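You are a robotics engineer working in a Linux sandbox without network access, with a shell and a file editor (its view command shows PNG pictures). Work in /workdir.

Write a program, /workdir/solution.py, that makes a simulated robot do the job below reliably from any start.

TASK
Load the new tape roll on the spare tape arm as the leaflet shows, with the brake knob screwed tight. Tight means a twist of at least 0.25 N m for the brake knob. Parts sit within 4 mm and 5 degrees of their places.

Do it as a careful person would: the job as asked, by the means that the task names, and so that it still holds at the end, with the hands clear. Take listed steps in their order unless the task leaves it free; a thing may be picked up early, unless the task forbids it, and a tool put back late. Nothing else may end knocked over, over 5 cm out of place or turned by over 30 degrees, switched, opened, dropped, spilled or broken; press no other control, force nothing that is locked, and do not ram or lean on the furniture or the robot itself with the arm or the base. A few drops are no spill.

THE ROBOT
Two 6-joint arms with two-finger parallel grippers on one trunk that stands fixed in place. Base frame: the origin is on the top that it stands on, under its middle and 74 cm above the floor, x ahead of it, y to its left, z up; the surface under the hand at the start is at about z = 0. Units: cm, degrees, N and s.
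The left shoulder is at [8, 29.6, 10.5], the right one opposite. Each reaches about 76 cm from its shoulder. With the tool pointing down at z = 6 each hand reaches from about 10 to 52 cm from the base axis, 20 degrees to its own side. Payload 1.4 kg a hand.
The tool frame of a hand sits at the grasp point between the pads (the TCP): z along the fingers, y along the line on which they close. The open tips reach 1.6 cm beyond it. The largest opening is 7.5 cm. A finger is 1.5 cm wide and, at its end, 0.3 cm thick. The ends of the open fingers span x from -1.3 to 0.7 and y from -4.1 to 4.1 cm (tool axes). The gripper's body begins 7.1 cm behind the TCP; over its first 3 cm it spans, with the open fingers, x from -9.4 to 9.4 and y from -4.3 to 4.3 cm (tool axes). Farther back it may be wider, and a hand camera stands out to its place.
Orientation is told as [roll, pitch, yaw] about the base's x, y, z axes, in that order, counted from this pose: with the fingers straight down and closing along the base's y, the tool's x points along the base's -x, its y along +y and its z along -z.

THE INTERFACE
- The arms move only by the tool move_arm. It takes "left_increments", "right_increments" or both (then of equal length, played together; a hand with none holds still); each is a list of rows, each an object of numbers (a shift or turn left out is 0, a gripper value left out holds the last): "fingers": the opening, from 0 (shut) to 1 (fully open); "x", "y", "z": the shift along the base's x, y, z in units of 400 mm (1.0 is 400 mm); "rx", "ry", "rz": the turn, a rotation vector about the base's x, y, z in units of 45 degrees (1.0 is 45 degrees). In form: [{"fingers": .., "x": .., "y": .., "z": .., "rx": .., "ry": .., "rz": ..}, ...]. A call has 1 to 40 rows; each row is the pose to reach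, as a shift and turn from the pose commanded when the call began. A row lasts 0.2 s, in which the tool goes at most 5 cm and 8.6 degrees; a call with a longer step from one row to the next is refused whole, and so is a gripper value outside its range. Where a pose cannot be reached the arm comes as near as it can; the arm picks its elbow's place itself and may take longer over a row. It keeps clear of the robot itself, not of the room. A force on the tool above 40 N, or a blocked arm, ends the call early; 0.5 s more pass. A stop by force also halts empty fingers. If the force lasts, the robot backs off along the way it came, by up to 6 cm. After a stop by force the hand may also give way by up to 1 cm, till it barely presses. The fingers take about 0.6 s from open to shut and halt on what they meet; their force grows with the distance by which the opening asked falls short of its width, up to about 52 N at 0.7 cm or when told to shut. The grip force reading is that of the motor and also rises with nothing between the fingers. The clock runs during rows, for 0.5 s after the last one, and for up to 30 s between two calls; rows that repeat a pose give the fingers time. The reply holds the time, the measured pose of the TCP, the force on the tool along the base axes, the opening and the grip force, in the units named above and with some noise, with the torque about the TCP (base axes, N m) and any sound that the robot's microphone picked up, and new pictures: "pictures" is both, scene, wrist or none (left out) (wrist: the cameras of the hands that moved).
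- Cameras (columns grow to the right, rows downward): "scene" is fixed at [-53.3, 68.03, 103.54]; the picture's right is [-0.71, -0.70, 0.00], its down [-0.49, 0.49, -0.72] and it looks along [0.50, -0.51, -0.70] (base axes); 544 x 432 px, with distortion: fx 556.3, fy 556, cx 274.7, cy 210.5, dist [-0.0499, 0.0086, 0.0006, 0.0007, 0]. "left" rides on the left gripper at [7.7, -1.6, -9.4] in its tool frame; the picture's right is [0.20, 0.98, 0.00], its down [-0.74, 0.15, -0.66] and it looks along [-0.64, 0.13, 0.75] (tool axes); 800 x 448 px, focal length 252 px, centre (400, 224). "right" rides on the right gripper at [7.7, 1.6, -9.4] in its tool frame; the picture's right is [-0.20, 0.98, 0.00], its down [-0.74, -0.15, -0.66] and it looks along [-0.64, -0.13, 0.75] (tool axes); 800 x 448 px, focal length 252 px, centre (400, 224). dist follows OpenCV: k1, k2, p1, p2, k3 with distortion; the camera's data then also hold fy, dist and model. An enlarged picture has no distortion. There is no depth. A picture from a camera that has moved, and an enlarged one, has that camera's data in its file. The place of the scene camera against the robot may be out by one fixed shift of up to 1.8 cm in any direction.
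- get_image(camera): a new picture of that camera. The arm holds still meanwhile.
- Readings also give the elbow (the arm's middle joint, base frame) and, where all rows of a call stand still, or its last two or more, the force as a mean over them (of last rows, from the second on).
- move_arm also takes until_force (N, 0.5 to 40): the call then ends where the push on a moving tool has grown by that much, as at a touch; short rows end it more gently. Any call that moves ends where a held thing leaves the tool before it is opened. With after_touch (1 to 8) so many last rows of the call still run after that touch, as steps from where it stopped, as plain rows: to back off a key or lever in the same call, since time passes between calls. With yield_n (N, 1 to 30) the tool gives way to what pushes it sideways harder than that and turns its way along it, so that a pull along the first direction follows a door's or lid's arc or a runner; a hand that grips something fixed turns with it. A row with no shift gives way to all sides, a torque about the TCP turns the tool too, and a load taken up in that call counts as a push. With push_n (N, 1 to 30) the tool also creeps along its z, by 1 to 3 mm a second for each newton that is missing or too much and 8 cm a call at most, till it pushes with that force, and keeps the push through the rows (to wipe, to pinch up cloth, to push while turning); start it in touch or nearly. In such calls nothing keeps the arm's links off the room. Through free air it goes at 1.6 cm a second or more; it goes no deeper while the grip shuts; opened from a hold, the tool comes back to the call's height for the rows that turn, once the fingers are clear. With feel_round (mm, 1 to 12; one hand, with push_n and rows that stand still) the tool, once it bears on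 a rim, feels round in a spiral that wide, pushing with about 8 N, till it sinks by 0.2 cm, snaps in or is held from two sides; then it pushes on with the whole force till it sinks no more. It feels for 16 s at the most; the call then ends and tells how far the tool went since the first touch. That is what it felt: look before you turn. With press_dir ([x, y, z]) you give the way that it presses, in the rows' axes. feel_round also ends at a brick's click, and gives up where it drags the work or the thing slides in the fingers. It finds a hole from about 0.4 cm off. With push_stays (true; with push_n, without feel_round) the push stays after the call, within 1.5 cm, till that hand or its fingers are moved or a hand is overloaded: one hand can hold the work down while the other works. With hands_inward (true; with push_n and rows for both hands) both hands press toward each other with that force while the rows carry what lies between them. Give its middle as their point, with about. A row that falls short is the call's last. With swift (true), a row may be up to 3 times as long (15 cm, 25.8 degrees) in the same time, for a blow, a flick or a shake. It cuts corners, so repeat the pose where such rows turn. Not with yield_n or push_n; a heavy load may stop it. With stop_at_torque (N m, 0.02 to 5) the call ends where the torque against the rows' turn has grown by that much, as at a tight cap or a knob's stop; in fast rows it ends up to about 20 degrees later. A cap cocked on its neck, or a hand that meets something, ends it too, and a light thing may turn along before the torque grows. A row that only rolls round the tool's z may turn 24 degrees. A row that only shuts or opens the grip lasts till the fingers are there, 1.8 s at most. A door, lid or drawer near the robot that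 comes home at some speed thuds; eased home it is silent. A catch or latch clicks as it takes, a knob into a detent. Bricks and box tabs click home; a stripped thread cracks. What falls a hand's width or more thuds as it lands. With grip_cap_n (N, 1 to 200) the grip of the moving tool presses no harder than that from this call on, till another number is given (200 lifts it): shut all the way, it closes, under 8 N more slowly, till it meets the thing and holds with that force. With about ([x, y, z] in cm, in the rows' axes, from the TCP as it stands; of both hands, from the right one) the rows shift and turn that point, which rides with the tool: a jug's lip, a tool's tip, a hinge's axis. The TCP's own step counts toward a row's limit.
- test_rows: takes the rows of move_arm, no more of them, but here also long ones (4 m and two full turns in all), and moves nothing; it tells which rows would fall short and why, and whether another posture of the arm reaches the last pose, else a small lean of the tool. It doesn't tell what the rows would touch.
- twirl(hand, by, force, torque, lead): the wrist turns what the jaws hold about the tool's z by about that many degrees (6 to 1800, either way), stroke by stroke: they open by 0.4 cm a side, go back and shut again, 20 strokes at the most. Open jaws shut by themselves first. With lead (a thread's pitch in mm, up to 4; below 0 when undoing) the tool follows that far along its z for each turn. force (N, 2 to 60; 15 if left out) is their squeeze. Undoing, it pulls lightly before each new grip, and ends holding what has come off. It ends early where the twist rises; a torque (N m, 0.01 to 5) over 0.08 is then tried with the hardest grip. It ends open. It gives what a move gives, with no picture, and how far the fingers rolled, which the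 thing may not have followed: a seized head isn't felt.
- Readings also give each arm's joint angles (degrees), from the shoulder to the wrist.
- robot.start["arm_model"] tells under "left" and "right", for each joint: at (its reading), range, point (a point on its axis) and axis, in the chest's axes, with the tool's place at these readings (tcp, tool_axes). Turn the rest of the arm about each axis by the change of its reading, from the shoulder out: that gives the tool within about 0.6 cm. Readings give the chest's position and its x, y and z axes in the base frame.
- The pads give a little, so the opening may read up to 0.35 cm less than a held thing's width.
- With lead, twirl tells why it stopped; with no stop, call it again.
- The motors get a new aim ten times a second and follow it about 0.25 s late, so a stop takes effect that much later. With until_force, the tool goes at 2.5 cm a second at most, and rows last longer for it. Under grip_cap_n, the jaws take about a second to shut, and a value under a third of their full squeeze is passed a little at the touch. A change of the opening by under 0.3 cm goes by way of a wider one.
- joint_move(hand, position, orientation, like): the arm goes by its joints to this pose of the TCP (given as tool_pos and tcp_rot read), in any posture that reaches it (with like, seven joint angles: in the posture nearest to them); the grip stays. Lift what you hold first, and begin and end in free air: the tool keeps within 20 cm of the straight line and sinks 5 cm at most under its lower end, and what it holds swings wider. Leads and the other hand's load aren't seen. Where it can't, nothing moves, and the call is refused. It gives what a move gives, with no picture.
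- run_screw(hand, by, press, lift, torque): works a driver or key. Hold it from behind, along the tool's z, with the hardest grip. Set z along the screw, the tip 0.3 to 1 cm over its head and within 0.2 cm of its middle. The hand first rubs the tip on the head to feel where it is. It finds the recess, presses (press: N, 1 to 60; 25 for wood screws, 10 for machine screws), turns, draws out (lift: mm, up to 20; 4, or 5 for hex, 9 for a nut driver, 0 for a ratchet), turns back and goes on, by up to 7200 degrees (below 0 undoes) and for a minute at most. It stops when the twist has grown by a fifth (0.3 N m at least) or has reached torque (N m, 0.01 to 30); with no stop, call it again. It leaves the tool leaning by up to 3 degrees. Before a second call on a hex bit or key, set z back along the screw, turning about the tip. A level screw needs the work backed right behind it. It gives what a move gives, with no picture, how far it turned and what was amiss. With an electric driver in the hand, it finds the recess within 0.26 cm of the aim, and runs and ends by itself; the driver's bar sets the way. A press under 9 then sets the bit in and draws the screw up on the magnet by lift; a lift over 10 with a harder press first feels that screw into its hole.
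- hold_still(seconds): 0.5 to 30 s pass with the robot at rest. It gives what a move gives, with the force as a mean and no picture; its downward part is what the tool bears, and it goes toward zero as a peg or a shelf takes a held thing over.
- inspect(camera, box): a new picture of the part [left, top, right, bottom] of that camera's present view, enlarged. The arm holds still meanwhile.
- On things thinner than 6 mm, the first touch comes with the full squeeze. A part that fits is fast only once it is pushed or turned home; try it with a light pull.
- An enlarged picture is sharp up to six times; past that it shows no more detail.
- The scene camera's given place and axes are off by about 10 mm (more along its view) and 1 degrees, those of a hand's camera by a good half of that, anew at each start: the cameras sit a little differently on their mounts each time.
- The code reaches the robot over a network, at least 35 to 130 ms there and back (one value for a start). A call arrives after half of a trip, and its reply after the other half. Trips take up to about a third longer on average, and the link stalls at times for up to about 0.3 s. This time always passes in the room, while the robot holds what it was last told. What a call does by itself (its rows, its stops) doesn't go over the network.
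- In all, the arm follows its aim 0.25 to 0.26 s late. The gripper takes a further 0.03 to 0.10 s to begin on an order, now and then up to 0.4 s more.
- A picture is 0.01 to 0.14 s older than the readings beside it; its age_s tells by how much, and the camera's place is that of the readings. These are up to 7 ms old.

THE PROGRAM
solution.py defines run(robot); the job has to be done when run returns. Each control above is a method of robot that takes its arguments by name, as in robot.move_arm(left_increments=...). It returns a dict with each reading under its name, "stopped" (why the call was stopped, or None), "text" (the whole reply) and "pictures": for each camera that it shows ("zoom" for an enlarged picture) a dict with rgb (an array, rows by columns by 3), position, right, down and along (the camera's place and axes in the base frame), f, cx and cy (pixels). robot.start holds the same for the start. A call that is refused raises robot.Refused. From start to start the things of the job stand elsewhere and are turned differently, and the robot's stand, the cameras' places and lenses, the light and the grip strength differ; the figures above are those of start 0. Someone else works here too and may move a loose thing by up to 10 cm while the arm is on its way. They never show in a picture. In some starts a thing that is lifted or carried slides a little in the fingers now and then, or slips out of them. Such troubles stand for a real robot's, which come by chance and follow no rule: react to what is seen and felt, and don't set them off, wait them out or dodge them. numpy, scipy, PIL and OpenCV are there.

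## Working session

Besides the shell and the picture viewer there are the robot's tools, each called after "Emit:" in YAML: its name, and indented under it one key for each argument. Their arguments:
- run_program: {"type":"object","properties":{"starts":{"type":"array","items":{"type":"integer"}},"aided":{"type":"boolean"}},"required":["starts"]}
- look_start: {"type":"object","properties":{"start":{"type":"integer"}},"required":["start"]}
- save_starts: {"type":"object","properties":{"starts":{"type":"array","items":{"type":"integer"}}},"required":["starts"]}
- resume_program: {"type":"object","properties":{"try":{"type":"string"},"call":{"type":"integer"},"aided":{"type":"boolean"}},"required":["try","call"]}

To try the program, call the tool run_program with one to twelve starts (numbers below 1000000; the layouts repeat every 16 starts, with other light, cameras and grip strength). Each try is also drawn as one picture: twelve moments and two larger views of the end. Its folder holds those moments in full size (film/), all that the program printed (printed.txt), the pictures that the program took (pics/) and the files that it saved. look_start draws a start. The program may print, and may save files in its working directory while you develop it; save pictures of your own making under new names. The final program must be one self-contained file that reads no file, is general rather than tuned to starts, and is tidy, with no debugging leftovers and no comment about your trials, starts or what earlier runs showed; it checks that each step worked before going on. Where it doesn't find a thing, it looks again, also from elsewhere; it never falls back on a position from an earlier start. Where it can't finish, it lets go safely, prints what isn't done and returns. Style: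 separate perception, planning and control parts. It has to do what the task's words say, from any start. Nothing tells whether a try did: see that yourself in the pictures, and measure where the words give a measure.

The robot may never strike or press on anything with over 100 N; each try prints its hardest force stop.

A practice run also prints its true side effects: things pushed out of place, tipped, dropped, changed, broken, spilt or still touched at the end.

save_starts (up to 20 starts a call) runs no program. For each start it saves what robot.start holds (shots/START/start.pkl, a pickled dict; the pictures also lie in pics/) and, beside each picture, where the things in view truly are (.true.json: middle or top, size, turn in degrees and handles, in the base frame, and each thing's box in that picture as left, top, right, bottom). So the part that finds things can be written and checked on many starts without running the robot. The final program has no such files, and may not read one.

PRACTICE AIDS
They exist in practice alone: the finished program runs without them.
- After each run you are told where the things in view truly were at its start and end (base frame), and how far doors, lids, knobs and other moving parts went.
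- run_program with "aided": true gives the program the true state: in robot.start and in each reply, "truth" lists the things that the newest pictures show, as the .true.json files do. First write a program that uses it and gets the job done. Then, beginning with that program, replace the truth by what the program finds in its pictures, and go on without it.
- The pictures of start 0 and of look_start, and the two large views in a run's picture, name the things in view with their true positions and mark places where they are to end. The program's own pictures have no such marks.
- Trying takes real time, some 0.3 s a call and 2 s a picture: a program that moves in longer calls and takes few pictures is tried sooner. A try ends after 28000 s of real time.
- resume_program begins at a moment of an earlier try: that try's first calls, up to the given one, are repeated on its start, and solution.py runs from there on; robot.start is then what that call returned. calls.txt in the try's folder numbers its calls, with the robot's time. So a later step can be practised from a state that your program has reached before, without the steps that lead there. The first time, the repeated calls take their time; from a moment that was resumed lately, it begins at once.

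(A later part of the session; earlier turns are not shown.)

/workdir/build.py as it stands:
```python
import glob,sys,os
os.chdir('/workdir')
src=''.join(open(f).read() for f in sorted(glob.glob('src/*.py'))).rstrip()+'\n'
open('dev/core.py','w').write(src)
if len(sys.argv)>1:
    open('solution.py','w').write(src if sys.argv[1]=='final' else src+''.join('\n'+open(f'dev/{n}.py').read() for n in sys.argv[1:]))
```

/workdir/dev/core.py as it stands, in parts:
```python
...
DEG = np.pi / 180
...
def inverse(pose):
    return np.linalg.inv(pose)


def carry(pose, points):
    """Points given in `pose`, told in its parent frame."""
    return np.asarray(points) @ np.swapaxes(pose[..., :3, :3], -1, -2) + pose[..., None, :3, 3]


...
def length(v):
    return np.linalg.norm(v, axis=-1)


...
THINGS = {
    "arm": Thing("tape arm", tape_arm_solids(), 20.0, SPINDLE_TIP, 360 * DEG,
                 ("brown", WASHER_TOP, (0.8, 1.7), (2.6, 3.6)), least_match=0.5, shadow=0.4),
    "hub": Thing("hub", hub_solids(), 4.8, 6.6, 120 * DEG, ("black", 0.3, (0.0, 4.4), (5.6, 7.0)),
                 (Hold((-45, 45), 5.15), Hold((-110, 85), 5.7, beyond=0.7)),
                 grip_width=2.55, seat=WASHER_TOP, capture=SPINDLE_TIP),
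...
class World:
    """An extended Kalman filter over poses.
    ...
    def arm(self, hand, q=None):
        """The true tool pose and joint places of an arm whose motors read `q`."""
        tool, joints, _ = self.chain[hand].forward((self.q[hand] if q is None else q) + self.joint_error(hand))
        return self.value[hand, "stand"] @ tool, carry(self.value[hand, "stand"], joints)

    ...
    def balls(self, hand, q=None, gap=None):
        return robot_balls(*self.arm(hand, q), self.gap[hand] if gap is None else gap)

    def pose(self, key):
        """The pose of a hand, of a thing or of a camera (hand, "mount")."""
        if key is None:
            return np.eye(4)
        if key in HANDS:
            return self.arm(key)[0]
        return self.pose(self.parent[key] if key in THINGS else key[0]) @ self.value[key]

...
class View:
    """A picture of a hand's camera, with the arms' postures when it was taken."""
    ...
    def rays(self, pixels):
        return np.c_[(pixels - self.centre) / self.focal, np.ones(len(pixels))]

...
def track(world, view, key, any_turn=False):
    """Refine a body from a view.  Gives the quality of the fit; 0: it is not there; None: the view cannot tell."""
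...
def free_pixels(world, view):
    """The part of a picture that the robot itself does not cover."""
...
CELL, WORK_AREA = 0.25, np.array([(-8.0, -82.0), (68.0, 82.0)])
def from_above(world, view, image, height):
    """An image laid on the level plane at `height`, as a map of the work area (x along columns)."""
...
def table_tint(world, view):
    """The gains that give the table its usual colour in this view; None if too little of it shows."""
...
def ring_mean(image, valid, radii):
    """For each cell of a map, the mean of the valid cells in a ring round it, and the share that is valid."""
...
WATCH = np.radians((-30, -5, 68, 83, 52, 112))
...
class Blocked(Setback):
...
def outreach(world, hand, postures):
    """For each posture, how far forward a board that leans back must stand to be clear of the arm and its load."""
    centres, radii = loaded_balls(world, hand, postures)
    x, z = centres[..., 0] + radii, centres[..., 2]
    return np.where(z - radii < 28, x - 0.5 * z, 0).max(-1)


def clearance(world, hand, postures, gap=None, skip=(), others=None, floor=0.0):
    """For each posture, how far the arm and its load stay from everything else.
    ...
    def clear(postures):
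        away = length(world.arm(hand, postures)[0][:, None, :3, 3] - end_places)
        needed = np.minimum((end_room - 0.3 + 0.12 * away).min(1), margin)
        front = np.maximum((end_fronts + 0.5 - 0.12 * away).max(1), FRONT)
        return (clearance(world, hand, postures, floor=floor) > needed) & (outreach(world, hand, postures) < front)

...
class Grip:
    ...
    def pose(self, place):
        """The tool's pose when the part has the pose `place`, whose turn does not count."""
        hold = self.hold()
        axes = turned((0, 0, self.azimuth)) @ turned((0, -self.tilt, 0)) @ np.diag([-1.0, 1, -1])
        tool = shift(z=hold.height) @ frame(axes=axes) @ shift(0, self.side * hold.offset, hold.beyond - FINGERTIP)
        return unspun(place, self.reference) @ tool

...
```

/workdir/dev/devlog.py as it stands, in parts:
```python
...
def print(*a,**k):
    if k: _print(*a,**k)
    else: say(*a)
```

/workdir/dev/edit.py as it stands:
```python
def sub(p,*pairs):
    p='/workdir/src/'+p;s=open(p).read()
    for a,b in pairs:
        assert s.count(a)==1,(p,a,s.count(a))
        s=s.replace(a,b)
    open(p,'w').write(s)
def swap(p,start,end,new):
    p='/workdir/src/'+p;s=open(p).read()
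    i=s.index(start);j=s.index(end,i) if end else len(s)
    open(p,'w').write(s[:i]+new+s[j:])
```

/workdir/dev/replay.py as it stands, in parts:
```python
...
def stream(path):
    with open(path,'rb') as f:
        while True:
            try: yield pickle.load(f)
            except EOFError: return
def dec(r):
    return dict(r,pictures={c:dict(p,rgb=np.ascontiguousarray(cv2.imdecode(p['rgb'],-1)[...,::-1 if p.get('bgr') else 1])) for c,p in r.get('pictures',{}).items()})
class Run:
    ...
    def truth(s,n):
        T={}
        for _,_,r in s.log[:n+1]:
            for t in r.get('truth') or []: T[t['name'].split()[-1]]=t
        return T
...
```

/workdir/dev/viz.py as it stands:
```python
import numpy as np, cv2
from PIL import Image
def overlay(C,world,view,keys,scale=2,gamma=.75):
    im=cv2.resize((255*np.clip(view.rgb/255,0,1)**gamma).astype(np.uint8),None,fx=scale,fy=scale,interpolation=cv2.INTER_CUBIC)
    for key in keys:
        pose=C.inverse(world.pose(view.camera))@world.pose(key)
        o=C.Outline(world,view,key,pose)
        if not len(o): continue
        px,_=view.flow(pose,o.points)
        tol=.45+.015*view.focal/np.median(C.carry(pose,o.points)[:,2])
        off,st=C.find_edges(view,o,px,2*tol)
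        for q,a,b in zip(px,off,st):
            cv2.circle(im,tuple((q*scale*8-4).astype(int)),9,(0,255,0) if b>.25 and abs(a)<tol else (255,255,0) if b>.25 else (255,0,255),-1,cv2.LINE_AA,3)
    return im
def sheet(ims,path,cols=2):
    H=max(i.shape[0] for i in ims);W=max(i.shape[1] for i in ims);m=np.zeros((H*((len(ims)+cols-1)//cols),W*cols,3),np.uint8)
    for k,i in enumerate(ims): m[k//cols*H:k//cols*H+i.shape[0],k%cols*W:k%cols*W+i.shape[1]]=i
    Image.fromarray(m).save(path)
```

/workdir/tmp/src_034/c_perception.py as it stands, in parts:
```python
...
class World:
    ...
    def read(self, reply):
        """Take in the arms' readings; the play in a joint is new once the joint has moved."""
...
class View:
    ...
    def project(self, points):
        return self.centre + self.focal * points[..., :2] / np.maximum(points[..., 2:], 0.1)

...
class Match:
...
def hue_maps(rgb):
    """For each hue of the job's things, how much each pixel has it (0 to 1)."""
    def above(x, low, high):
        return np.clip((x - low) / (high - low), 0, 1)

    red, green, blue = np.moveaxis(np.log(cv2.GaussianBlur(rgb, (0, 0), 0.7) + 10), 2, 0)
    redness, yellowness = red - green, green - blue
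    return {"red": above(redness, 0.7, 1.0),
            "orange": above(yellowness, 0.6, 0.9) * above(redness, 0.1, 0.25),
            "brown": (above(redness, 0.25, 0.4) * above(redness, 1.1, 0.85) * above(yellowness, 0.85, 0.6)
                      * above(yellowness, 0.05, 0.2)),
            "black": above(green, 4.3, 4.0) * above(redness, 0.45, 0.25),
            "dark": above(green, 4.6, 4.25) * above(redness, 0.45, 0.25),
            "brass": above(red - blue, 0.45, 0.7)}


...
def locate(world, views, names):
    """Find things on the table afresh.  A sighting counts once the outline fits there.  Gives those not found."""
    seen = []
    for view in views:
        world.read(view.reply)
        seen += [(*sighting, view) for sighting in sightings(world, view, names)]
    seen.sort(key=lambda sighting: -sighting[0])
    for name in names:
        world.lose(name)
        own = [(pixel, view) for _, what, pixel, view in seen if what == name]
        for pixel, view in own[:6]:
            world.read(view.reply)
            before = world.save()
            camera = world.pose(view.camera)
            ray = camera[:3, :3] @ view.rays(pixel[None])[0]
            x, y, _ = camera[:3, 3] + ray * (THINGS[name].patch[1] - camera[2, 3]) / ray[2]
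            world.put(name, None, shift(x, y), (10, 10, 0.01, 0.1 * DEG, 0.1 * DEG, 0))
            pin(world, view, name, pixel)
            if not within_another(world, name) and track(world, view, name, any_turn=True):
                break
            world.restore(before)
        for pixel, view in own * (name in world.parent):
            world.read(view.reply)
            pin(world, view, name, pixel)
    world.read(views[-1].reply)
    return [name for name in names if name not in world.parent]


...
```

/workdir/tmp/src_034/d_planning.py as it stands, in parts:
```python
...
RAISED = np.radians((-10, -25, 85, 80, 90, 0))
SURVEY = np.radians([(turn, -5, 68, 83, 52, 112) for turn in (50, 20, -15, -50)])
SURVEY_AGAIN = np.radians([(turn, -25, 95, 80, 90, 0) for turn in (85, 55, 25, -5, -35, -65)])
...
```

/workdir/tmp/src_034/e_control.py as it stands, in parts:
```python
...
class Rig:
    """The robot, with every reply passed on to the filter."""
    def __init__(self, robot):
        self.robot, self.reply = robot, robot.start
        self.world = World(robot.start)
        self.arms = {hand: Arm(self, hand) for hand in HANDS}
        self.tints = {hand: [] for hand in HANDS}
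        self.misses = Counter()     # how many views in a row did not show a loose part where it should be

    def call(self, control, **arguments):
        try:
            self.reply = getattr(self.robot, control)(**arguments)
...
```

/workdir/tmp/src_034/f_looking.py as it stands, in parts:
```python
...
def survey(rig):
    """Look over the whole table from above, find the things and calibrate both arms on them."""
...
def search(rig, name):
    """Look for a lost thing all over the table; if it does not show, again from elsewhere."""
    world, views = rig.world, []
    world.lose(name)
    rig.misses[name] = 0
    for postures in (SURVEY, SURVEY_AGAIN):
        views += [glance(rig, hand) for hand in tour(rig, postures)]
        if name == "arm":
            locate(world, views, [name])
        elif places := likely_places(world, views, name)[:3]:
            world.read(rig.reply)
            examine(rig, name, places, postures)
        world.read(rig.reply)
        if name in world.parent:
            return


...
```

View /workdir/tmp/m204.png

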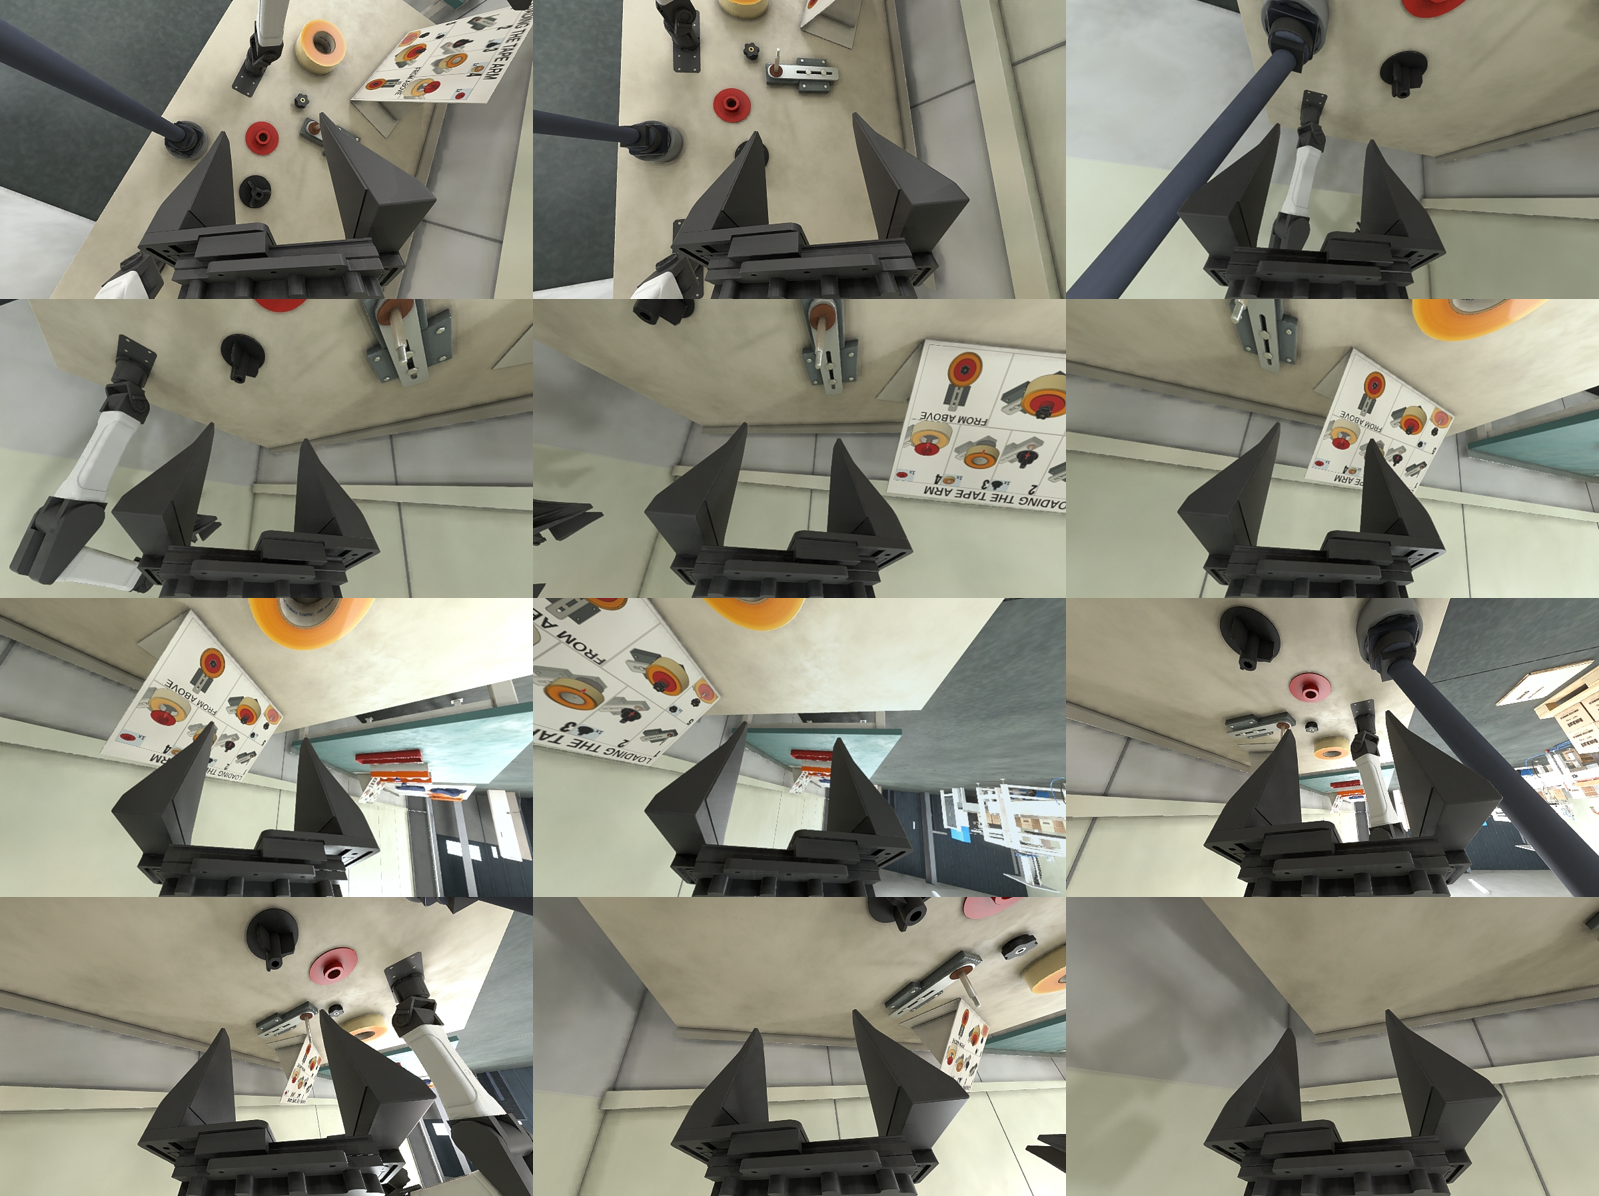

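```bash
cd /workdir && cat > dev/cover.py <<'EOF'
import sys,pickle,numpy as np,cv2
sys.path.insert(0,'/workdir/dev')
import core as C
from replay import stream,dec
st=dec(next(stream('/workdir/runs/034_start139/log.pkl'))[2])
w=C.World(st)
def cover(hand,q,names=('roll','disc')):
    w.q={h:C.WATCH.copy() for h in C.HANDS};w.q[hand]=q
    v=C.View(hand,st['pictures'][hand],None);free=C.free_pixels(w,v);cam=w.pose(v.camera);out=[]
    for n in names:
        _,h,body,halo=C.THINGS[n].patch;valid=C.from_above(w,v,free,h)
        ok=(C.ring_mean(valid,valid,body)[1]>.85)&(C.ring_mean(valid,valid,halo)[1]>.7)
        Y,X=np.indices(ok.shape)*C.CELL+C.WORK_AREA[0,::-1,None,None]
        out.append((ok&(np.hypot(X-cam[0,3],Y-cam[1,3])<1.8*(cam[2,3]-h)))[::8,::8])
    return np.array(out)
def show(postures):
    c=sum(cover(h,q).astype(int) for h in C.HANDS for q in postures)
    for k in range(c.shape[2]-7,1,-2):
        print('%3d '%(k*2-8),'   '.join(''.join(str(min(v,9)) if v else '.' for v in m[::-1,k][4:-4]) for m in c))
def envelope(postures):
    for q in postures:
        c,r=w.balls('left',q);print(np.degrees(q).round(),'cam',(w.arm('left',q)[0]@w.value['left','mount'])[:3,3].round(),'x<%.0f y<%.0f z>%.0f'%((c[:,0]+r).max(),(c[:,1]+r).max(),(c[6:,2]-r[6:]).min()),'outreach %.0f'%C.outreach(w,'left',q[None])[0],'room %.1f'%C.clearance(w,'left',q[None],others=[C.WATCH])[0])
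if __name__=='__main__':
    print(np.degrees(w.chain['left'].limits).round().tolist())
    for P in (C.SURVEY,C.SURVEY_AGAIN): envelope(P);show(P)
EOF
OMP_NUM_THREADS=1 python dev/cover.py; python - <<'EOF'
import numpy as np
from PIL import Image
np.set_printoptions(precision=2,suppress=True)
P='/workdir/runs/035_start204/pics/'
for n,pts in (('019_right',[(460,60),(505,70),(485,38),(480,90),(400,300),(375,205)]),('070_right',[(470,95),(520,100),(300,150),(640,100),(560,205)]),('068_right',[(345,135),(385,130),(200,100),(380,232)]),('061_left',[(400,30),(480,60),(600,100)])):
    a=np.asarray(Image.open(P+n+'.png').convert('RGB')).astype(float)
    for x,y in pts:
        c=a[y-2:y+3,x-2:x+3].mean((0,1));l=(c/255)**2.2;print(n,(x,y),c.round(),l,'R-G %.2f G-B %.2f'%(l[0]-l[1],l[1]-l[2]))
EOF
```

```text
[[-148.0, 173.0], [-88.0, 118.0], [20.0, 175.0], [-88.0, 88.0], [2.0, 178.0], [-118.0, 118.0]]
[ 50.  -5.  68.  83.  52. 112.] cam [14.  1. 51.] x<27 y<35 z>35 outreach 8 room 13.3
[ 20.  -5.  68.  83.  52. 112.] cam [27.  9. 51.] x<36 y<35 z>35 outreach 8 room 13.3
[-15.  -5.  68.  83.  52. 112.] cam [36. 25. 51.] x<43 y<41 z>35 outreach 8 room 13.3
[-50.  -5.  68.  83.  52. 112.] cam [33. 43. 51.] x<38 y<54 z>35 outreach 8 room 13.3
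 54  1111111122222222233334443333444544444444454443333444333322222222211111111.   11111112222223333444444344555555444444444555555443444443333322222211111111
 50  11111111222222222344444433344445544444444544443333444433222222222111111111   11111122222223344444444444455655655444455555554444444444443322222221111111
 46  11111111222222222344444334444445555444555444444433444432222222222111111111   11111122222222344434445444456666666666666666644444544434443222222221111111
 42  1111111222222211123333433333345566666666655333334333333211122222221111111.   11111222222222323333454444334556666666666655434444454333233222222222111111
 38  1111112222222111122222133333344456666666544433333312222211122222221111111.   11112222222222222234444333334455666666666554433333444432222222222222211111
 34  ..111112222211111122222233333334556666655433333332222222111112222111111...   11112222222221222233332333334446777777777644433333223332222222222222211111
 30  ...1111111111111112223223333333344444445433333332223222111111111111111....   11111122222221222333332233333446666687766644333332233333222122222211111111
 26  ....11111111111111223333233334455544644555443333223332211111111111111.....   1111111111111112333333333444444566566656654444443333333332211111111111111.
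 22  ......1111111111111223333344444555442445554444333333221111111111111.......   ..111111111111133333333334444455566666665554444333333333331111111111111...
 18  .........11111111...113333344455554324555554443333211.....1.1111..........   ...1111111111112333333333334445555656665555444333333333332111111111111....
 14  .........................33344455332222345444332..........................   ......1111.........1223333334555554565455554433333322............11.......
 10  ...........................2233322.....2243322............................   .......................133333455444545444554333331........................
  6  ...........................22221.........12222............................   .........................233355443.....444553332..........................
  2  ...........................2222...........1222............................   .........................2222454.........54422221.........................
 -2  ..........................................................................   ........................1222243...........2422222.........................
[ 85. -25.  95.  80.  90.   0.] cam [ 5. 21. 30.] x<14 y<44 z>24 outreach 8 room 5.1
[ 55. -25.  95.  80.  90.   0.] cam [10. 22. 30.] x<25 y<42 z>24 outreach 9 room 5.1
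[ 25. -25.  95.  80.  90.   0.] cam [13. 25. 30.] x<30 y<39 z>24 outreach 15 room 5.1
[ -5. -25.  95.  80.  90.   0.] cam [15. 29. 30.] x<31 y<38 z>24 outreach 15 room 5.1
[-35. -25.  95.  80.  90.   0.] cam [14. 34. 30.] x<29 y<49 z>24 outreach 13 room 5.1
[-65. -25.  95.  80.  90.   0.] cam [11. 37. 30.] x<22 y<54 z>24 outreach 8 room 5.1
 54  ..........12222333333344333332222.......22223333344333333322221...........   ..123334444433333333444433333333467767764333333334444333333334444433321...
 50  ......1233343333333333433333333333322233333333333343333333333433321.......   2233333444443333333344333333334578888888755333333334433333333444444333322.
 46  ....22333344333333333233333333333465656433333333333233333333344333322.....   23333333444333333333333333335566777787777665533333333333333333444333333322
 42  ..223333333233333332222233333333556666655333333332222233333332333333322...   33333333334333333332223333356666666666666666653333322233333333433333333333
 38  1223333333322223322222222322224466666666644222232222222233222233333333221.   33333333333223333222222233555556666666666655555332222222333322333333333333
 34  22333333332222221111.1111122245566666666655422211111.111122222233333333221   3333333333222221111....124455555666666666555554421....11112222233333333333
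 30  23333333332222..............34456666666665443..............222233333333322   33333333332221.........133333444666666666444333331.........122233333333333
 26  222222222211...............2333434444444343332...............1122222222222   223333322111..........13333333333444444433333333331..........1112233333222
 22  2222222221................222222244444442222222................12222222222   2222222221............22222222222344444322222222222............12222222222
 18  222222222.................2222222234443222222221................2222222222   22222222.............1222222222222334332222222222221.............222222222
 14  22222221...................22222222222222222222..................122222222   22222211.............1222222222222222222222222222222.............112222222
 10  22211111....................22222111.11122222....................111112222   22222111................22222222211111112222222221...............111222222
  6  11111111....................1...............1....................111111111   2211111.................2222222...........1222222.................11111222
  2  1111111...........................................................11111111   1111111................11111.................11111................11111111
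 -2  .111.................................................................1111.   111111.................11......................111.................1111111
019_right (460, 60) [228. 161.  99.] [0.78 0.36 0.12] R-G 0.42 G-B 0.24
019_right (505, 70) [219. 171. 141.] [0.71 0.42 0.27] R-G 0.30 G-B 0.15
019_right (485, 38) [235. 174. 121.] [0.83 0.43 0.19] R-G 0.40 G-B 0.23
019_right (480, 90) [231. 179. 135.] [0.81 0.46 0.25] R-G 0.35 G-B 0.21
019_right (400, 300) [38. 38. 33.] [0.02 0.01 0.01] R-G 0.00 G-B 0.00
019_right (375, 205) [152.  45.  40.] [0.32 0.02 0.02] R-G 0.30 G-B 0.01
070_right (470, 95) [125. 112.  99.] [0.21 0.16 0.12] R-G 0.05 G-B 0.04
070_right (520, 100) [192. 138. 139.] [0.54 0.26 0.26] R-G 0.28 G-B -0.00
070_right (300, 150) [170. 162. 138.] [0.41 0.37 0.26] R-G 0.04 G-B 0.11
070_right (640, 100) [205. 199. 179.] [0.62 0.58 0.46] R-G 0.04 G-B 0.12
070_right (560, 205) [146. 118.  90.] [0.29 0.18 0.1 ] R-G 0.11 G-B 0.08
068_right (345, 135) [168. 101.  99.] [0.4  0.13 0.13] R-G 0.27 G-B 0.01
068_right (385, 130) [201. 150. 151.] [0.59 0.31 0.32] R-G 0.28 G-B -0.00
068_right (200, 100) [168. 161. 137.] [0.4  0.36 0.26] R-G 0.04 G-B 0.11
068_right (380, 232) [241. 178. 116.] [0.89 0.45 0.18] R-G 0.43 G-B 0.28
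061_left (400, 30) [215. 134.  31.] [0.68 0.24 0.01] R-G 0.44 G-B 0.23
061_left (480, 60) [231. 158.  77.] [0.81 0.35 0.07] R-G 0.46 G-B 0.27
061_left (600, 100) [248. 251. 232.] [0.94 0.97 0.81] R-G -0.02 G-B 0.16
```

```bash
cd /workdir && cat > tmp/g.py <<'EOF'
import sys;sys.path.insert(0,'/workdir/dev')
from cover import *
from itertools import product
Y,X=np.indices(cover('left',C.WATCH).shape[1:])*2+C.WORK_AREA[0,::-1,None,None]
region=(X>2)&(X<50)&(np.abs(Y)<70)&(np.hypot(X-8,np.abs(Y)-29.6)>10)&(np.hypot(X+2,Y)>9)
cands=[]
for t,(s,e),y,r in product((-75,-50,-15,20,50),((-5,68),(-25,60),(-25,75)),(52,90,128),(-112,-60,0,60,112)):
    q=np.radians((t,s,e,83,y,r));c,rad=w.balls('left',q)
    if (c[:,0]+rad).max()<44 and (c[:,1]+rad).max()<56 and (c[6:,2]-rad[6:]).min()>26 and C.clearance(w,'left',q[None],others=[C.WATCH])[0]>5:
        m=cover('left',q).astype(int);cands.append((q,m+m[:,::-1]))
print(len(cands))
c=sum(cover(h,q).astype(int) for h in C.HANDS for q in C.SURVEY)
val=lambda c:(np.array([0,4,6.5,8,8.7,9])[np.minimum(c,5)]*region).sum()/region.sum()/2
print(val(c));P=list(C.SURVEY)
for i in range(4):
    S=sorted(cands,key=lambda k:-val(c+k[1]));print([(np.degrees(q).round().tolist(),round(val(c+m),2)) for q,m in S[:5]])
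    c=c+S[0][1];P.append(S[0][0])
pickle.dump(cands,open('/workdir/tmp/cands.pkl','wb'))
envelope(P[4:]);show(P[:7])
EOF
OMP_NUM_THREADS=1 python tmp/g.py
```

```text
115
5.825223983459683
[([-15.0, -25.0, 75.0, 83.0, 90.0, 60.0], np.float64(6.83)), ([-15.0, -25.0, 75.0, 83.0, 128.0, 112.0], np.float64(6.74)), ([-75.0, -25.0, 75.0, 83.0, 52.0, 60.0], np.float64(6.74)), ([-15.0, -5.0, 68.0, 83.0, 128.0, 112.0], np.float64(6.73)), ([-15.0, -5.0, 68.0, 83.0, 90.0, 60.0], np.float64(6.67))]
[([-15.0, -25.0, 75.0, 83.0, 128.0, 112.0], np.float64(7.47)), ([-15.0, -5.0, 68.0, 83.0, 128.0, 112.0], np.float64(7.46)), ([-75.0, -25.0, 75.0, 83.0, 52.0, 60.0], np.float64(7.43)), ([-15.0, -25.0, 75.0, 83.0, 90.0, 60.0], np.float64(7.42)), ([50.0, -5.0, 68.0, 83.0, 52.0, 112.0], np.float64(7.37))]
[([50.0, -5.0, 68.0, 83.0, 52.0, 60.0], np.float64(7.88)), ([50.0, -5.0, 68.0, 83.0, 52.0, 112.0], np.float64(7.87)), ([20.0, -5.0, 68.0, 83.0, 128.0, 112.0], np.float64(7.85)), ([-15.0, -25.0, 75.0, 83.0, 90.0, 60.0], np.float64(7.85)), ([50.0, -25.0, 75.0, 83.0, 90.0, -112.0], np.float64(7.85))]
[([-15.0, -5.0, 68.0, 83.0, 128.0, -112.0], np.float64(8.21)), ([-15.0, -25.0, 75.0, 83.0, 128.0, -112.0], np.float64(8.21)), ([-15.0, -25.0, 75.0, 83.0, 128.0, 112.0], np.float64(8.19)), ([-15.0, -5.0, 68.0, 83.0, 128.0, 112.0], np.float64(8.19)), ([-15.0, -25.0, 75.0, 83.0, 90.0, 60.0], np.float64(8.19))]
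[-15. -25.  75.  83.  90.  60.] cam [22. 23. 41.] x<32 y<41 z>33 outreach 8 room 9.9
[-15. -25.  75.  83. 128. 112.] cam [30. 32. 46.] x<33 y<46 z>35 outreach 8 room 9.9
[50. -5. 68. 83. 52. 60.] cam [ 8.  7. 45.] x<27 y<35 z>33 outreach 8 room 12.9
[ -15.   -5.   68.   83.  128. -112.] cam [26. 50. 50.] x<38 y<53 z>35 outreach 8 room 13.3
 54  2222222233333344454445554443444544444444454443444555444544443333322222222.   22222223334445555655555455666655444444444556666554555555555544433322222222
 50  11122222333333444555555544455445544444444544554444555545444433333222222111   22222233334445566655555555566755655444455566665555555556665544433332222222
 46  11111222333333444555555445555445555444555444555544555544444333333222111121   22332233334444566645556555567776666666666667755555655546665444433332233222
 42  22222223333333333444445444444555666666666554444454444444333333333322222221   22333444344444545544565555445656666666666655545555565445455444443444333222
 38  22222344433333333433332444444444566666665444444444233334333333334433222221   33334444555544444445555444445455666666666554544444555544444445555444433322
 34  11223334444543333333333344444334556666655433444443333334333344444333322111   33445555555554544444443444445446777777777644444444334444445555555555544333
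 30  11233444444444333333343344443333444444454333344433343333333444444444331111   34444455555554554554444455553446666687766644355554444455455455555544444433
 26  12223444444444443333444434453445554464455544354433444333344444444444322211   34444444444444456554444556665556775666577655566655444455655444444444444432
 22  2222334444444444322334444456655666442445665566444444332234444444444332222.   33444444444444466544444456666566678888886665666554444445664444444444444332
 18  11122222233333331...114444466677666546776776664444321....23233332222221111   22233333333333345444444444566677778788877776665544444444543333333333332222
 14  1111122222222111.........44456677554444567665443.........11122222221111111   222222333322222111.1224444456777776787677776654444422..1112222222332222211
 10  1111111222111111...........3345544222224465433...........11111222211111111   11122222222211111......144445677666767666776544441......111112222222221111
  6  11111111.1111111...........333321.......123333...........1111111.111111111   11112222211111111........344467665....16667744431.......111111112222111111
  2  11111.......111............2222...........1222............111.......111111   111111.111111111........13333565.........65533332.......1111111111.1111111
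 -2  ..........................................................................   111......1111111........1333343...........2433332........111111.......1111
```

```bash
cd /workdir && cat > tmp/s.py <<'EOF'
import sys;sys.path.insert(0,'/workdir/dev')
from edit import *
swap('d_planning.py','SURVEY = np','WATCH = ','''SURVEY = np.radians([*((turn, -5, 68, 83, 52, 112) for turn in (50, 20, -15, -50)),
                     (-15, -25, 75, 83, 90, 60), (-15, -25, 75, 83, 128, 112)])
SURVEY_AGAIN = np.radians([*((turn, -25, 95, 80, 90, 0) for turn in (85, 55, 25, -5, -35, -65)),
                           (-65, -25, 75, 83, 52, 60), (-15, -5, 68, 83, 128, -112)])
''')
sub('c_perception.py',
('''    red, green, blue = np.moveaxis(np.log(cv2.GaussianBlur(rgb, (0, 0), 0.7) + 10), 2, 0)
    redness, yellowness = red - green, green - blue
    return {"red": above(redness, 0.7, 1.0),
            "orange": above(yellowness, 0.6, 0.9) * above(redness, 0.1, 0.25),
''','''    channels = np.moveaxis(cv2.GaussianBlur(rgb, (0, 0), 0.7), 2, 0)
    red, green, blue = np.log(channels + 10)
    redness, yellowness = red - green, green - blue
    # Sheen adds white light.  That pales the ratios of the colours, but leaves the differences of their light.
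    more_red, more_green = -np.diff((channels / 255) ** 2.2, axis=0)
    vivid, warmth = above(more_red, 0.13, 0.19), more_green / np.maximum(more_red, 0.01)
    return {"red": np.maximum(above(redness, 0.7, 1.0), vivid * above(warmth, 0.2, 0.1)),
            "orange": np.maximum(above(yellowness, 0.6, 0.9) * above(redness, 0.1, 0.25),
                                 vivid * above(warmth, 0.25, 0.35) * above(warmth, 1.0, 0.8)),
'''))
sub('f_looking.py',
('''    for postures in (SURVEY, SURVEY_AGAIN):
        views +=''','''    swerve = np.r_[np.sin(2.4 * rig.searches) * 10 * DEG, np.zeros(5)]      # no two searches look from the same places
    rig.searches += 1
    for postures in (SURVEY + swerve, SURVEY_AGAIN + swerve):
        views +='''))
sub('e_control.py',
('''where it should be

    def call''','''where it should be
        self.searches = 0

    def call'''))
EOF
python tmp/s.py && cat > dev/surv.py <<'EOF'

_sight=sightings;SEEN=[]
def sightings(w,v,names):
    r=_sight(w,v,names);SEEN.append((v,r));return r
def run(robot):
    rig=Rig(robot);t=time.process_time();survey(rig);w=rig.world;out=[]
    for n in THINGS:
        if n not in w.parent: out.append(f'{n} MISSING');continue
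        good=bad=fit=0
        for v,r in SEEN:
            w.read(v.reply);px=v.project(carry(inverse(w.pose(v.camera))@w.pose(n),[(0,0,THINGS[n].patch[1])]))[0]
            ds=[length(p-px) for _,k,p in r if k==n];good+=any(d<25 for d in ds);bad+=sum(d>=25 for d in ds)
        T=rig.robot.truth.get(n);e=length(w.pose(n)[:2,3]-T['centre'][:2]) if T and n!='arm' else 0
        out.append(f'{n} {good}/{bad} e{e:.1f}')
    _print(' | '.join(out),f'cpu {time.process_time()-t:.0f}')
EOF
python build.py devlog surv; awk 'length>120{print FILENAME": "FNR}' src/*.py
```

```text
(no output)
```

Emit:
run_program:
  starts: [204,300,301,302,303,304,305,306,307,308,309,310]
  aided: true

```text
start 204: the program ran to its end; ended at 49 s after 30 calls; force stops 0; side effects: none; picture: runs/036_start204/film.png
truly, at the start (base frame, cm): ribbed roll hub middle [22.8, -4.9, 3.3], turned -91.0 degrees; new sealer tape roll middle [22.2, 46.6, 2.4], turned -138.0 degrees; keeper disc middle [17.9, 10.4, 1.0], turned -48.0 degrees; leaflet middle [55.6, 53.9, 13.3], turned -108.0 degrees
truly, at the end (base frame, cm): ribbed roll hub middle [22.8, -4.9, 3.3], turned -91.0 degrees; new sealer tape roll middle [22.2, 46.6, 2.4], turned -138.0 degrees; keeper disc middle [17.9, 10.4, 1.0], turned -48.0 degrees; brake knob middle [24.1, 26.9, 1.2], turned 166.0 degrees; leaflet middle [55.6, 53.9, 13.3], turned -108.0 degrees
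arm 3/13 e0.0 | hub 7/7 e0.4 | roll 3/0 e0.2 | disc 6/0 e0.4 | knob 1/2 e0.4 cpu 8

start 300: the program ran to its end; ended at 50 s after 30 calls; force stops 0; side effects: none; picture: runs/036_start300/film.png
truly, at the start (base frame, cm): ribbed roll hub middle [22.8, -4.9, 3.3], turned -91.0 degrees; new sealer tape roll middle [22.2, 46.6, 2.4], turned -138.0 degrees; keeper disc middle [17.9, 10.4, 1.0], turned -48.0 degrees; brake knob middle [24.1, 26.9, 1.2], turned 166.0 degrees; leaflet middle [55.6, 53.9, 13.3], turned -108.0 degrees
truly, at the end (base frame, cm): ribbed roll hub middle [22.8, -4.9, 3.3], turned -91.0 degrees; new sealer tape roll middle [22.2, 46.6, 2.4], turned -138.0 degrees; keeper disc middle [17.9, 10.4, 1.0], turned -48.0 degrees; brake knob middle [24.1, 26.9, 1.2], turned 166.0 degrees; leaflet middle [55.6, 53.9, 13.3], turned -108.0 degrees
arm 4/13 e0.0 | hub 7/19 e0.5 | roll 3/0 e0.8 | disc 6/0 e0.5 | knob 2/1 e0.5 cpu 9

start 301: the program ran to its end; ended at 48 s after 30 calls; force stops 0; side effects: none; picture: runs/036_start301/film.png
truly, at the start (base frame, cm): ribbed roll hub middle [23.9, -21.1, 3.3], turned -169.0 degrees; new sealer tape roll middle [19.4, 13.7, 2.4], turned -65.0 degrees; keeper disc middle [29.1, -38.6, 1.0], turned -143.0 degrees; brake knob middle [15.6, -7.9, 1.2], turned -167.0 degrees; leaflet middle [58.8, 16.7, 13.3], turned -104.0 degrees
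truly, at the end (base frame, cm): ribbed roll hub middle [23.9, -21.1, 3.3], turned -169.0 degrees; new sealer tape roll middle [19.4, 13.7, 2.4], turned -65.0 degrees; keeper disc middle [29.1, -38.6, 1.0], turned -143.0 degrees; brake knob middle [15.6, -7.9, 1.2], turned -167.0 degrees; leaflet middle [58.8, 16.7, 13.3], turned -104.0 degrees
arm 7/8 e0.0 | hub 4/24 e2.0 | roll 5/0 e1.9 | disc 5/0 e2.2 | knob 6/1 e2.0 cpu 9

start 302: the program ran to its end; ended at 52 s after 30 calls; force stops 0; side effects: none; picture: runs/036_start302/film.png
truly, at the start (base frame, cm): ribbed roll hub middle [30.2, -34.8, 3.3], turned -122.0 degrees; new sealer tape roll middle [32.6, 7.3, 2.4], turned -169.0 degrees; keeper disc middle [36.8, -57.1, 1.0], turned -105.0 degrees; brake knob middle [21.0, -12.1, 1.2], turned -172.0 degrees; leaflet middle [59.6, 12.5, 13.3], turned -80.0 degrees
truly, at the end (base frame, cm): ribbed roll hub middle [30.2, -34.8, 3.3], turned -122.0 degrees; new sealer tape roll middle [32.6, 7.3, 2.4], turned -169.0 degrees; keeper disc middle [36.8, -57.1, 1.0], turned -105.0 degrees; brake knob middle [21.0, -12.1, 1.2], turned -172.0 degrees; leaflet middle [59.6, 12.5, 13.3], turned -80.0 degrees
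arm 5/11 e0.0 | hub 5/19 e1.3 | roll 8/0 e0.8 | disc 4/0 e1.7 | knob 5/5 e1.2 cpu 8

start 303: the program ran to its end; ended at 49 s after 30 calls; force stops 0; side effects: none; picture: runs/036_start303/film.png
truly, at the start (base frame, cm): ribbed roll hub middle [20.9, 9.8, 3.3], turned -111.0 degrees; new sealer tape roll middle [31.9, 26.7, 2.4], turned -3.0 degrees; keeper disc middle [28.3, -33.5, 1.0], turned 99.0 degrees; brake knob middle [19.7, -5.7, 1.2], turned -133.0 degrees; leaflet middle [59.8, 30.6, 13.3], turned -85.0 degrees
truly, at the end (base frame, cm): ribbed roll hub middle [20.9, 9.8, 3.3], turned -111.0 degrees; new sealer tape roll middle [31.9, 26.7, 2.4], turned -3.0 degrees; keeper disc middle [28.3, -33.5, 1.0], turned 99.0 degrees; brake knob middle [19.7, -5.7, 1.2], turned -133.0 degrees; leaflet middle [59.8, 30.6, 13.3], turned -85.0 degrees
arm 6/9 e0.0 | hub 5/11 e1.8 | roll 4/0 e2.0 | disc 4/0 e1.6 | knob 5/0 e1.7 cpu 8

start 304: the program ran to its end; ended at 48 s after 30 calls; force stops 0; side effects: none; picture: runs/036_start304/film.png
truly, at the start (base frame, cm): ribbed roll hub middle [21.0, -14.2, 3.3], turned 172.0 degrees; new sealer tape roll middle [22.4, 35.8, 2.4], turned 163.0 degrees; keeper disc middle [23.9, -43.0, 1.0], turned 48.0 degrees; brake knob middle [28.4, 10.7, 1.2], turned 16.0 degrees; leaflet middle [49.2, 14.8, 13.3], turned -87.0 degrees
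truly, at the end (base frame, cm): ribbed roll hub middle [21.0, -14.2, 3.3], turned 172.0 degrees; new sealer tape roll middle [22.4, 35.8, 2.4], turned 163.0 degrees; keeper disc middle [23.9, -43.0, 1.0], turned 48.0 degrees; brake knob middle [28.4, 10.7, 1.2], turned 16.0 degrees; leaflet middle [49.2, 14.8, 13.3], turned -87.0 degrees
arm 7/15 e0.0 | hub 6/10 e0.9 | roll 3/1 e1.2 | disc 4/1 e0.7 | knob 5/3 e1.0 cpu 9

start 305: the program ran to its end; ended at 49 s after 30 calls; force stops 0; side effects: none; picture: runs/036_start305/film.png
truly, at the start (base frame, cm): ribbed roll hub middle [24.5, -30.9, 3.3], turned -147.0 degrees; new sealer tape roll middle [18.1, 4.7, 2.4], turned 111.0 degrees; keeper disc middle [31.1, -52.2, 1.0], turned 60.0 degrees; brake knob middle [21.7, -18.3, 1.2], turned 89.0 degrees; leaflet middle [52.2, 10.0, 13.3], turned -79.0 degrees
truly, at the end (base frame, cm): ribbed roll hub middle [24.5, -30.9, 3.3], turned -147.0 degrees; new sealer tape roll middle [18.1, 4.7, 2.4], turned 111.0 degrees; keeper disc middle [31.1, -52.2, 1.0], turned 60.0 degrees; brake knob middle [21.7, -18.3, 1.2], turned 89.0 degrees; leaflet middle [52.2, 10.0, 13.3], turned -79.0 degrees
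arm 3/6 e0.0 | hub 4/16 e1.0 | roll 6/0 e0.9 | disc 4/0 e1.1 | knob 5/3 e1.0 cpu 9

start 306: the program ran to its end; ended at 49 s after 30 calls; force stops 0; side effects: none; picture: runs/036_start306/film.png
truly, at the start (base frame, cm): ribbed roll hub middle [30.8, -1.0, 3.3], turned 140.0 degrees; new sealer tape roll middle [29.5, 41.9, 2.4], turned -85.0 degrees; keeper disc middle [5.7, -13.7, 1.0], turned -28.0 degrees; brake knob middle [33.5, -21.7, 1.2], turned -52.0 degrees; leaflet middle [57.0, 37.4, 13.3], turned -87.0 degrees
truly, at the end (base frame, cm): ribbed roll hub middle [30.8, -1.0, 3.3], turned 140.0 degrees; new sealer tape roll middle [29.5, 41.9, 2.4], turned -85.0 degrees; keeper disc middle [5.7, -13.7, 1.0], turned -28.0 degrees; brake knob middle [33.5, -21.7, 1.2], turned -52.0 degrees; leaflet middle [57.0, 37.4, 13.3], turned -87.0 degrees
arm 5/9 e0.0 | hub 8/14 e0.6 | roll 4/0 e1.0 | disc 6/0 e0.8 | knob 3/3 e0.5 cpu 9

start 307: the program ran to its end; ended at 50 s after 30 calls; force stops 0; side effects: none; picture: runs/036_start307/film.png
truly, at the start (base frame, cm): ribbed roll hub middle [46.9, -30.4, 3.3], turned 31.0 degrees; new sealer tape roll middle [38.4, 24.5, 2.4], turned -43.0 degrees; keeper disc middle [12.4, 9.7, 1.0], turned 121.0 degrees; brake knob middle [20.4, -14.9, 1.2], turned -130.0 degrees; leaflet middle [63.4, 38.9, 13.3], turned -90.0 degrees
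truly, at the end (base frame, cm): ribbed roll hub middle [46.9, -30.4, 3.3], turned 31.0 degrees; new sealer tape roll middle [38.4, 24.5, 2.4], turned -43.0 degrees; keeper disc middle [12.4, 9.7, 1.0], turned 121.0 degrees; brake knob middle [20.4, -14.9, 1.2], turned -130.0 degrees; leaflet middle [63.4, 38.9, 13.3], turned -90.0 degrees
arm 6/9 e0.0 | hub 6/25 e1.2 | roll 5/0 e1.3 | disc 6/0 e0.7 | knob 2/4 e0.5 cpu 9

start 308: the program ran to its end; ended at 48 s after 30 calls; force stops 0; side effects: none; picture: runs/036_start308/film.png
truly, at the start (base frame, cm): ribbed roll hub middle [33.3, 15.6, 3.3], turned 15.0 degrees; new sealer tape roll middle [34.4, 36.2, 2.4], turned 37.0 degrees; keeper disc middle [18.8, -18.5, 1.0], turned -4.0 degrees; brake knob middle [27.7, -6.9, 1.2], turned -25.0 degrees; leaflet middle [62.5, 18.9, 13.3], turned -93.0 degrees
truly, at the end (base frame, cm): ribbed roll hub middle [33.3, 15.6, 3.3], turned 15.0 degrees; new sealer tape roll middle [34.4, 36.2, 2.4], turned 37.0 degrees; keeper disc middle [18.8, -18.5, 1.0], turned -4.0 degrees; brake knob middle [27.7, -6.9, 1.2], turned -25.0 degrees; leaflet middle [62.5, 18.9, 13.3], turned -93.0 degrees
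arm 8/18 e0.0 | hub 6/41 e0.4 | roll 4/0 e0.7 | disc 5/0 e0.4 | knob 5/2 e0.2 cpu 8

start 309: the program ran to its end; ended at 50 s after 30 calls; force stops 0; side effects: none; picture: runs/036_start309/film.png
truly, at the start (base frame, cm): ribbed roll hub middle [21.6, -19.3, 3.3], turned 85.0 degrees; new sealer tape roll middle [29.6, 10.5, 2.4], turned 51.0 degrees; keeper disc middle [34.4, -33.6, 1.0], turned -75.0 degrees; brake knob middle [31.4, -20.1, 1.2], turned -60.0 degrees; leaflet middle [58.5, 18.9, 13.3], turned -91.0 degrees
truly, at the end (base frame, cm): ribbed roll hub middle [21.6, -19.3, 3.3], turned 85.0 degrees; new sealer tape roll middle [29.6, 10.5, 2.4], turned 51.0 degrees; keeper disc middle [34.4, -33.6, 1.0], turned -75.0 degrees; brake knob middle [31.4, -20.1, 1.2], turned -60.0 degrees; leaflet middle [58.5, 18.9, 13.3], turned -91.0 degrees
arm 7/13 e0.0 | hub 6/39 e0.4 | roll 6/0 e0.7 | disc 6/0 e0.2 | knob 3/4 e0.3 cpu 9

start 310: the program ran to its end; ended at 49 s after 30 calls; force stops 0; side effects: none; picture: runs/036_start310/film.png
truly, at the start (base frame, cm): ribbed roll hub middle [13.2, -11.1, 3.3], turned 151.0 degrees; new sealer tape roll middle [21.8, 14.0, 2.4], turned 0.0 degrees; keeper disc middle [27.8, -23.3, 1.0], turned 22.0 degrees; brake knob middle [41.0, -13.9, 1.2], turned 61.0 degrees; leaflet middle [53.4, 33.3, 13.3], turned -107.0 degrees
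truly, at the end (base frame, cm): ribbed roll hub middle [13.2, -11.1, 3.3], turned 151.0 degrees; new sealer tape roll middle [21.8, 14.0, 2.4], turned 0.0 degrees; keeper disc middle [27.8, -23.3, 1.0], turned 22.0 degrees; brake knob middle [41.0, -13.9, 1.2], turned 61.0 degrees; leaflet middle [53.4, 33.3, 13.3], turned -107.0 degrees
arm 8/7 e0.0 | hub 5/5 e1.5 | roll 5/0 e1.2 | disc 4/0 e1.4 | knob 3/1 e1.2 cpu 8
```

```bash
cd /workdir && cat > dev/rank.py <<'EOF'
import sys,glob,pickle,numpy as np,cv2
sys.path.insert(0,'/workdir/dev')
import core as C
from replay import stream,dec
np.set_printoptions(precision=2,suppress=True,linewidth=200)
def load(d):
    L=list(stream(d+'/log.pkl'));st=dec(L[0][2]);w=C.World(st);views=[];tints={h:[] for h in C.HANDS};last=st;T={}
    for n,k,r in L[:31]:
        for t in r.get('truth') or []: T.setdefault(t['name'].split()[-1],t)
        if n=='get_image':
            h=k['camera'];p=dec(r)['pictures'][h];t=C.table_tint(w,C.View(h,p,last))
            if t is not None: tints[h].append(t)
            v=C.View(h,p,last,np.median(tints[h],0) if tints[h] else 1.);C.track(w,v,h);v.slopes.clear();views.append(v)
        elif n=='move_arm': last=r;w.read(r)
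    return w,views,T
if __name__=='__main__':
  for d in sorted(sum((glob.glob(f'/workdir/runs/{p}*') for p in sys.argv[1:]),[])):
    w,views,T=load(d);S=[]
    fin=list(stream(d+'/views.pkl'))[-1]['value']
    for v in views:
        w.read(v.reply);cam=w.pose(v.camera)
        for s,n,px in C.sightings(w,v,C.THINGS):
            ray=cam[:3,:3]@v.rays(px[None])[0];p=cam[:3,3]+ray*(C.THINGS[n].patch[1]-cam[2,3])/ray[2]
            ref=T[n]['centre'][:2] if n in T and n!='arm' else fin[n][:2,3]
            S.append((s,n,p[:2],C.length(p[:2]-ref)<7))
    S.sort(key=lambda s:-s[0]);out=[]
    for n in ('arm','hub','roll','disc','knob'):
        own=[s for s in S if s[1]==n];t=[i for i,s in enumerate(own) if s[3]];f=[s for s in own if not s[3]]
        out.append(f"{n} {t[:3]} {own[t[0]][0]:.2f}"+(f" f{f[0][0]:.2f}{f[0][2].round().astype(int)}" if f else '') if t else f'{n} NONE')
    print(d[-8:],' | '.join(out),flush=True)
EOF
OMP_NUM_THREADS=1 python dev/rank.py 036
```

```text
start204 arm [0, 1, 2] 0.79 f0.66[26 46] | hub [0, 1, 2] 1.00 f0.58[ 49 -67] | roll [0, 1, 2] 1.00 | disc [0, 1, 2] 1.00 | knob [0] 0.63 f0.48[31 19]
start300 arm [0, 1, 2] 0.77 f0.66[20 46] | hub [0, 1, 2] 1.00 f0.74[  6 -24] | roll [0, 1, 2] 1.00 | disc [0, 1, 2] 1.00 | knob [0, 1] 0.65
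start301 arm [0, 1, 2] 0.87 f0.52[52  8] | hub [0, 1, 2] 0.99 f0.80[51 75] | roll [0, 1, 2] 1.00 | disc [0, 1, 2] 1.00 | knob [0, 1, 2] 0.67 f0.43[66 31]
start302 arm [0, 1, 2] 0.73 f0.62[55 -2] | hub [0, 1, 2] 1.00 f0.75[ 8 27] | roll [0, 1, 2] 1.00 | disc [0, 1, 2] 1.00 | knob [0, 1, 2] 0.61 f0.50[56 20]
start303 arm [0, 1, 2] 0.80 f0.58[26 29] | hub [0, 1, 2] 0.99 f0.68[34 70] | roll [0, 1, 2] 1.00 | disc [0, 1, 2] 1.00 | knob [0, 1, 2] 0.67
start304 arm [0, 1, 2] 0.78 f0.63[44  0] | hub [0, 1, 2] 1.00 f0.74[31 72] | roll [0, 1, 2] 0.98 | disc [0, 1, 2] 0.99 f0.50[60 -5] | knob [0, 1, 2] 0.78 f0.67[64 27]
start305 arm [0, 1, 2] 0.77 f0.55[49 -4] | hub [0, 1, 2] 0.98 f0.61[ 5 22] | roll [0, 1, 2] 1.00 | disc [0, 1, 2] 0.99 | knob [0, 2, 4] 0.76 f0.67[56 20]
start306 arm [0, 1, 2] 0.79 f0.55[52 25] | hub [0, 1, 2] 1.00 f0.67[  7 -25] | roll [0, 1, 2] 1.00 | disc [0, 1, 2] 1.00 | knob [1, 2, 3] 0.73 f0.82[66 43]
start307 arm [0, 1, 2] 0.79 f0.59[59 30] | hub [0, 1, 2] 1.00 f0.74[  5 -37] | roll [0, 1, 2] 1.00 | disc [0, 1, 2] 0.99 f0.84[13  2] | knob [0, 2, 6] 0.68 f0.47[34 10]
start308 arm [0, 1, 2] 0.80 f0.65[33 36] | hub [0, 1, 2] 0.99 f0.71[ 8 29] | roll [0, 1, 2] 1.00 | disc [0, 1, 2] 1.00 | knob [0, 1, 2] 0.82 f0.49[36 34]
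start309 arm [0, 1, 2] 0.75 f0.66[34 11] | hub [0, 1, 2] 1.00 f0.79[ 5 25] | roll [0, 1, 2] 1.00 | disc [0, 1, 2] 1.00 | knob [0, 1, 4] 0.79 f0.51[ 31 -11]
start310 arm [0, 1, 2] 0.82 f0.58[46 33] | hub [0, 1, 2] 0.99 f0.55[39 73] | roll [0, 1, 2] 1.00 | disc [0, 1, 2] 1.00 | knob [0, 1, 3] 0.52 f0.45[63 36]
```

```bash
cd /workdir && sed -i 's/for pixel, view in own\[:6\]:/for pixel, view in own[:12]:/' src/c_perception.py && python build.py devlog surv && cat runs/035_start211/calls.txt | awk '{print}' | sed -n '1,400p' | grep -n -i "reach\|stop" | head; ls runs/035_start211/film
```

```text
00_0s.png
01_24s.png
02_57s.png
03_100s.png
04_140s.png
05_187s.png
06_237s.png
07_296s.png
08_372s.png
09_519s.png
10_645s.png
11_760s.png
```

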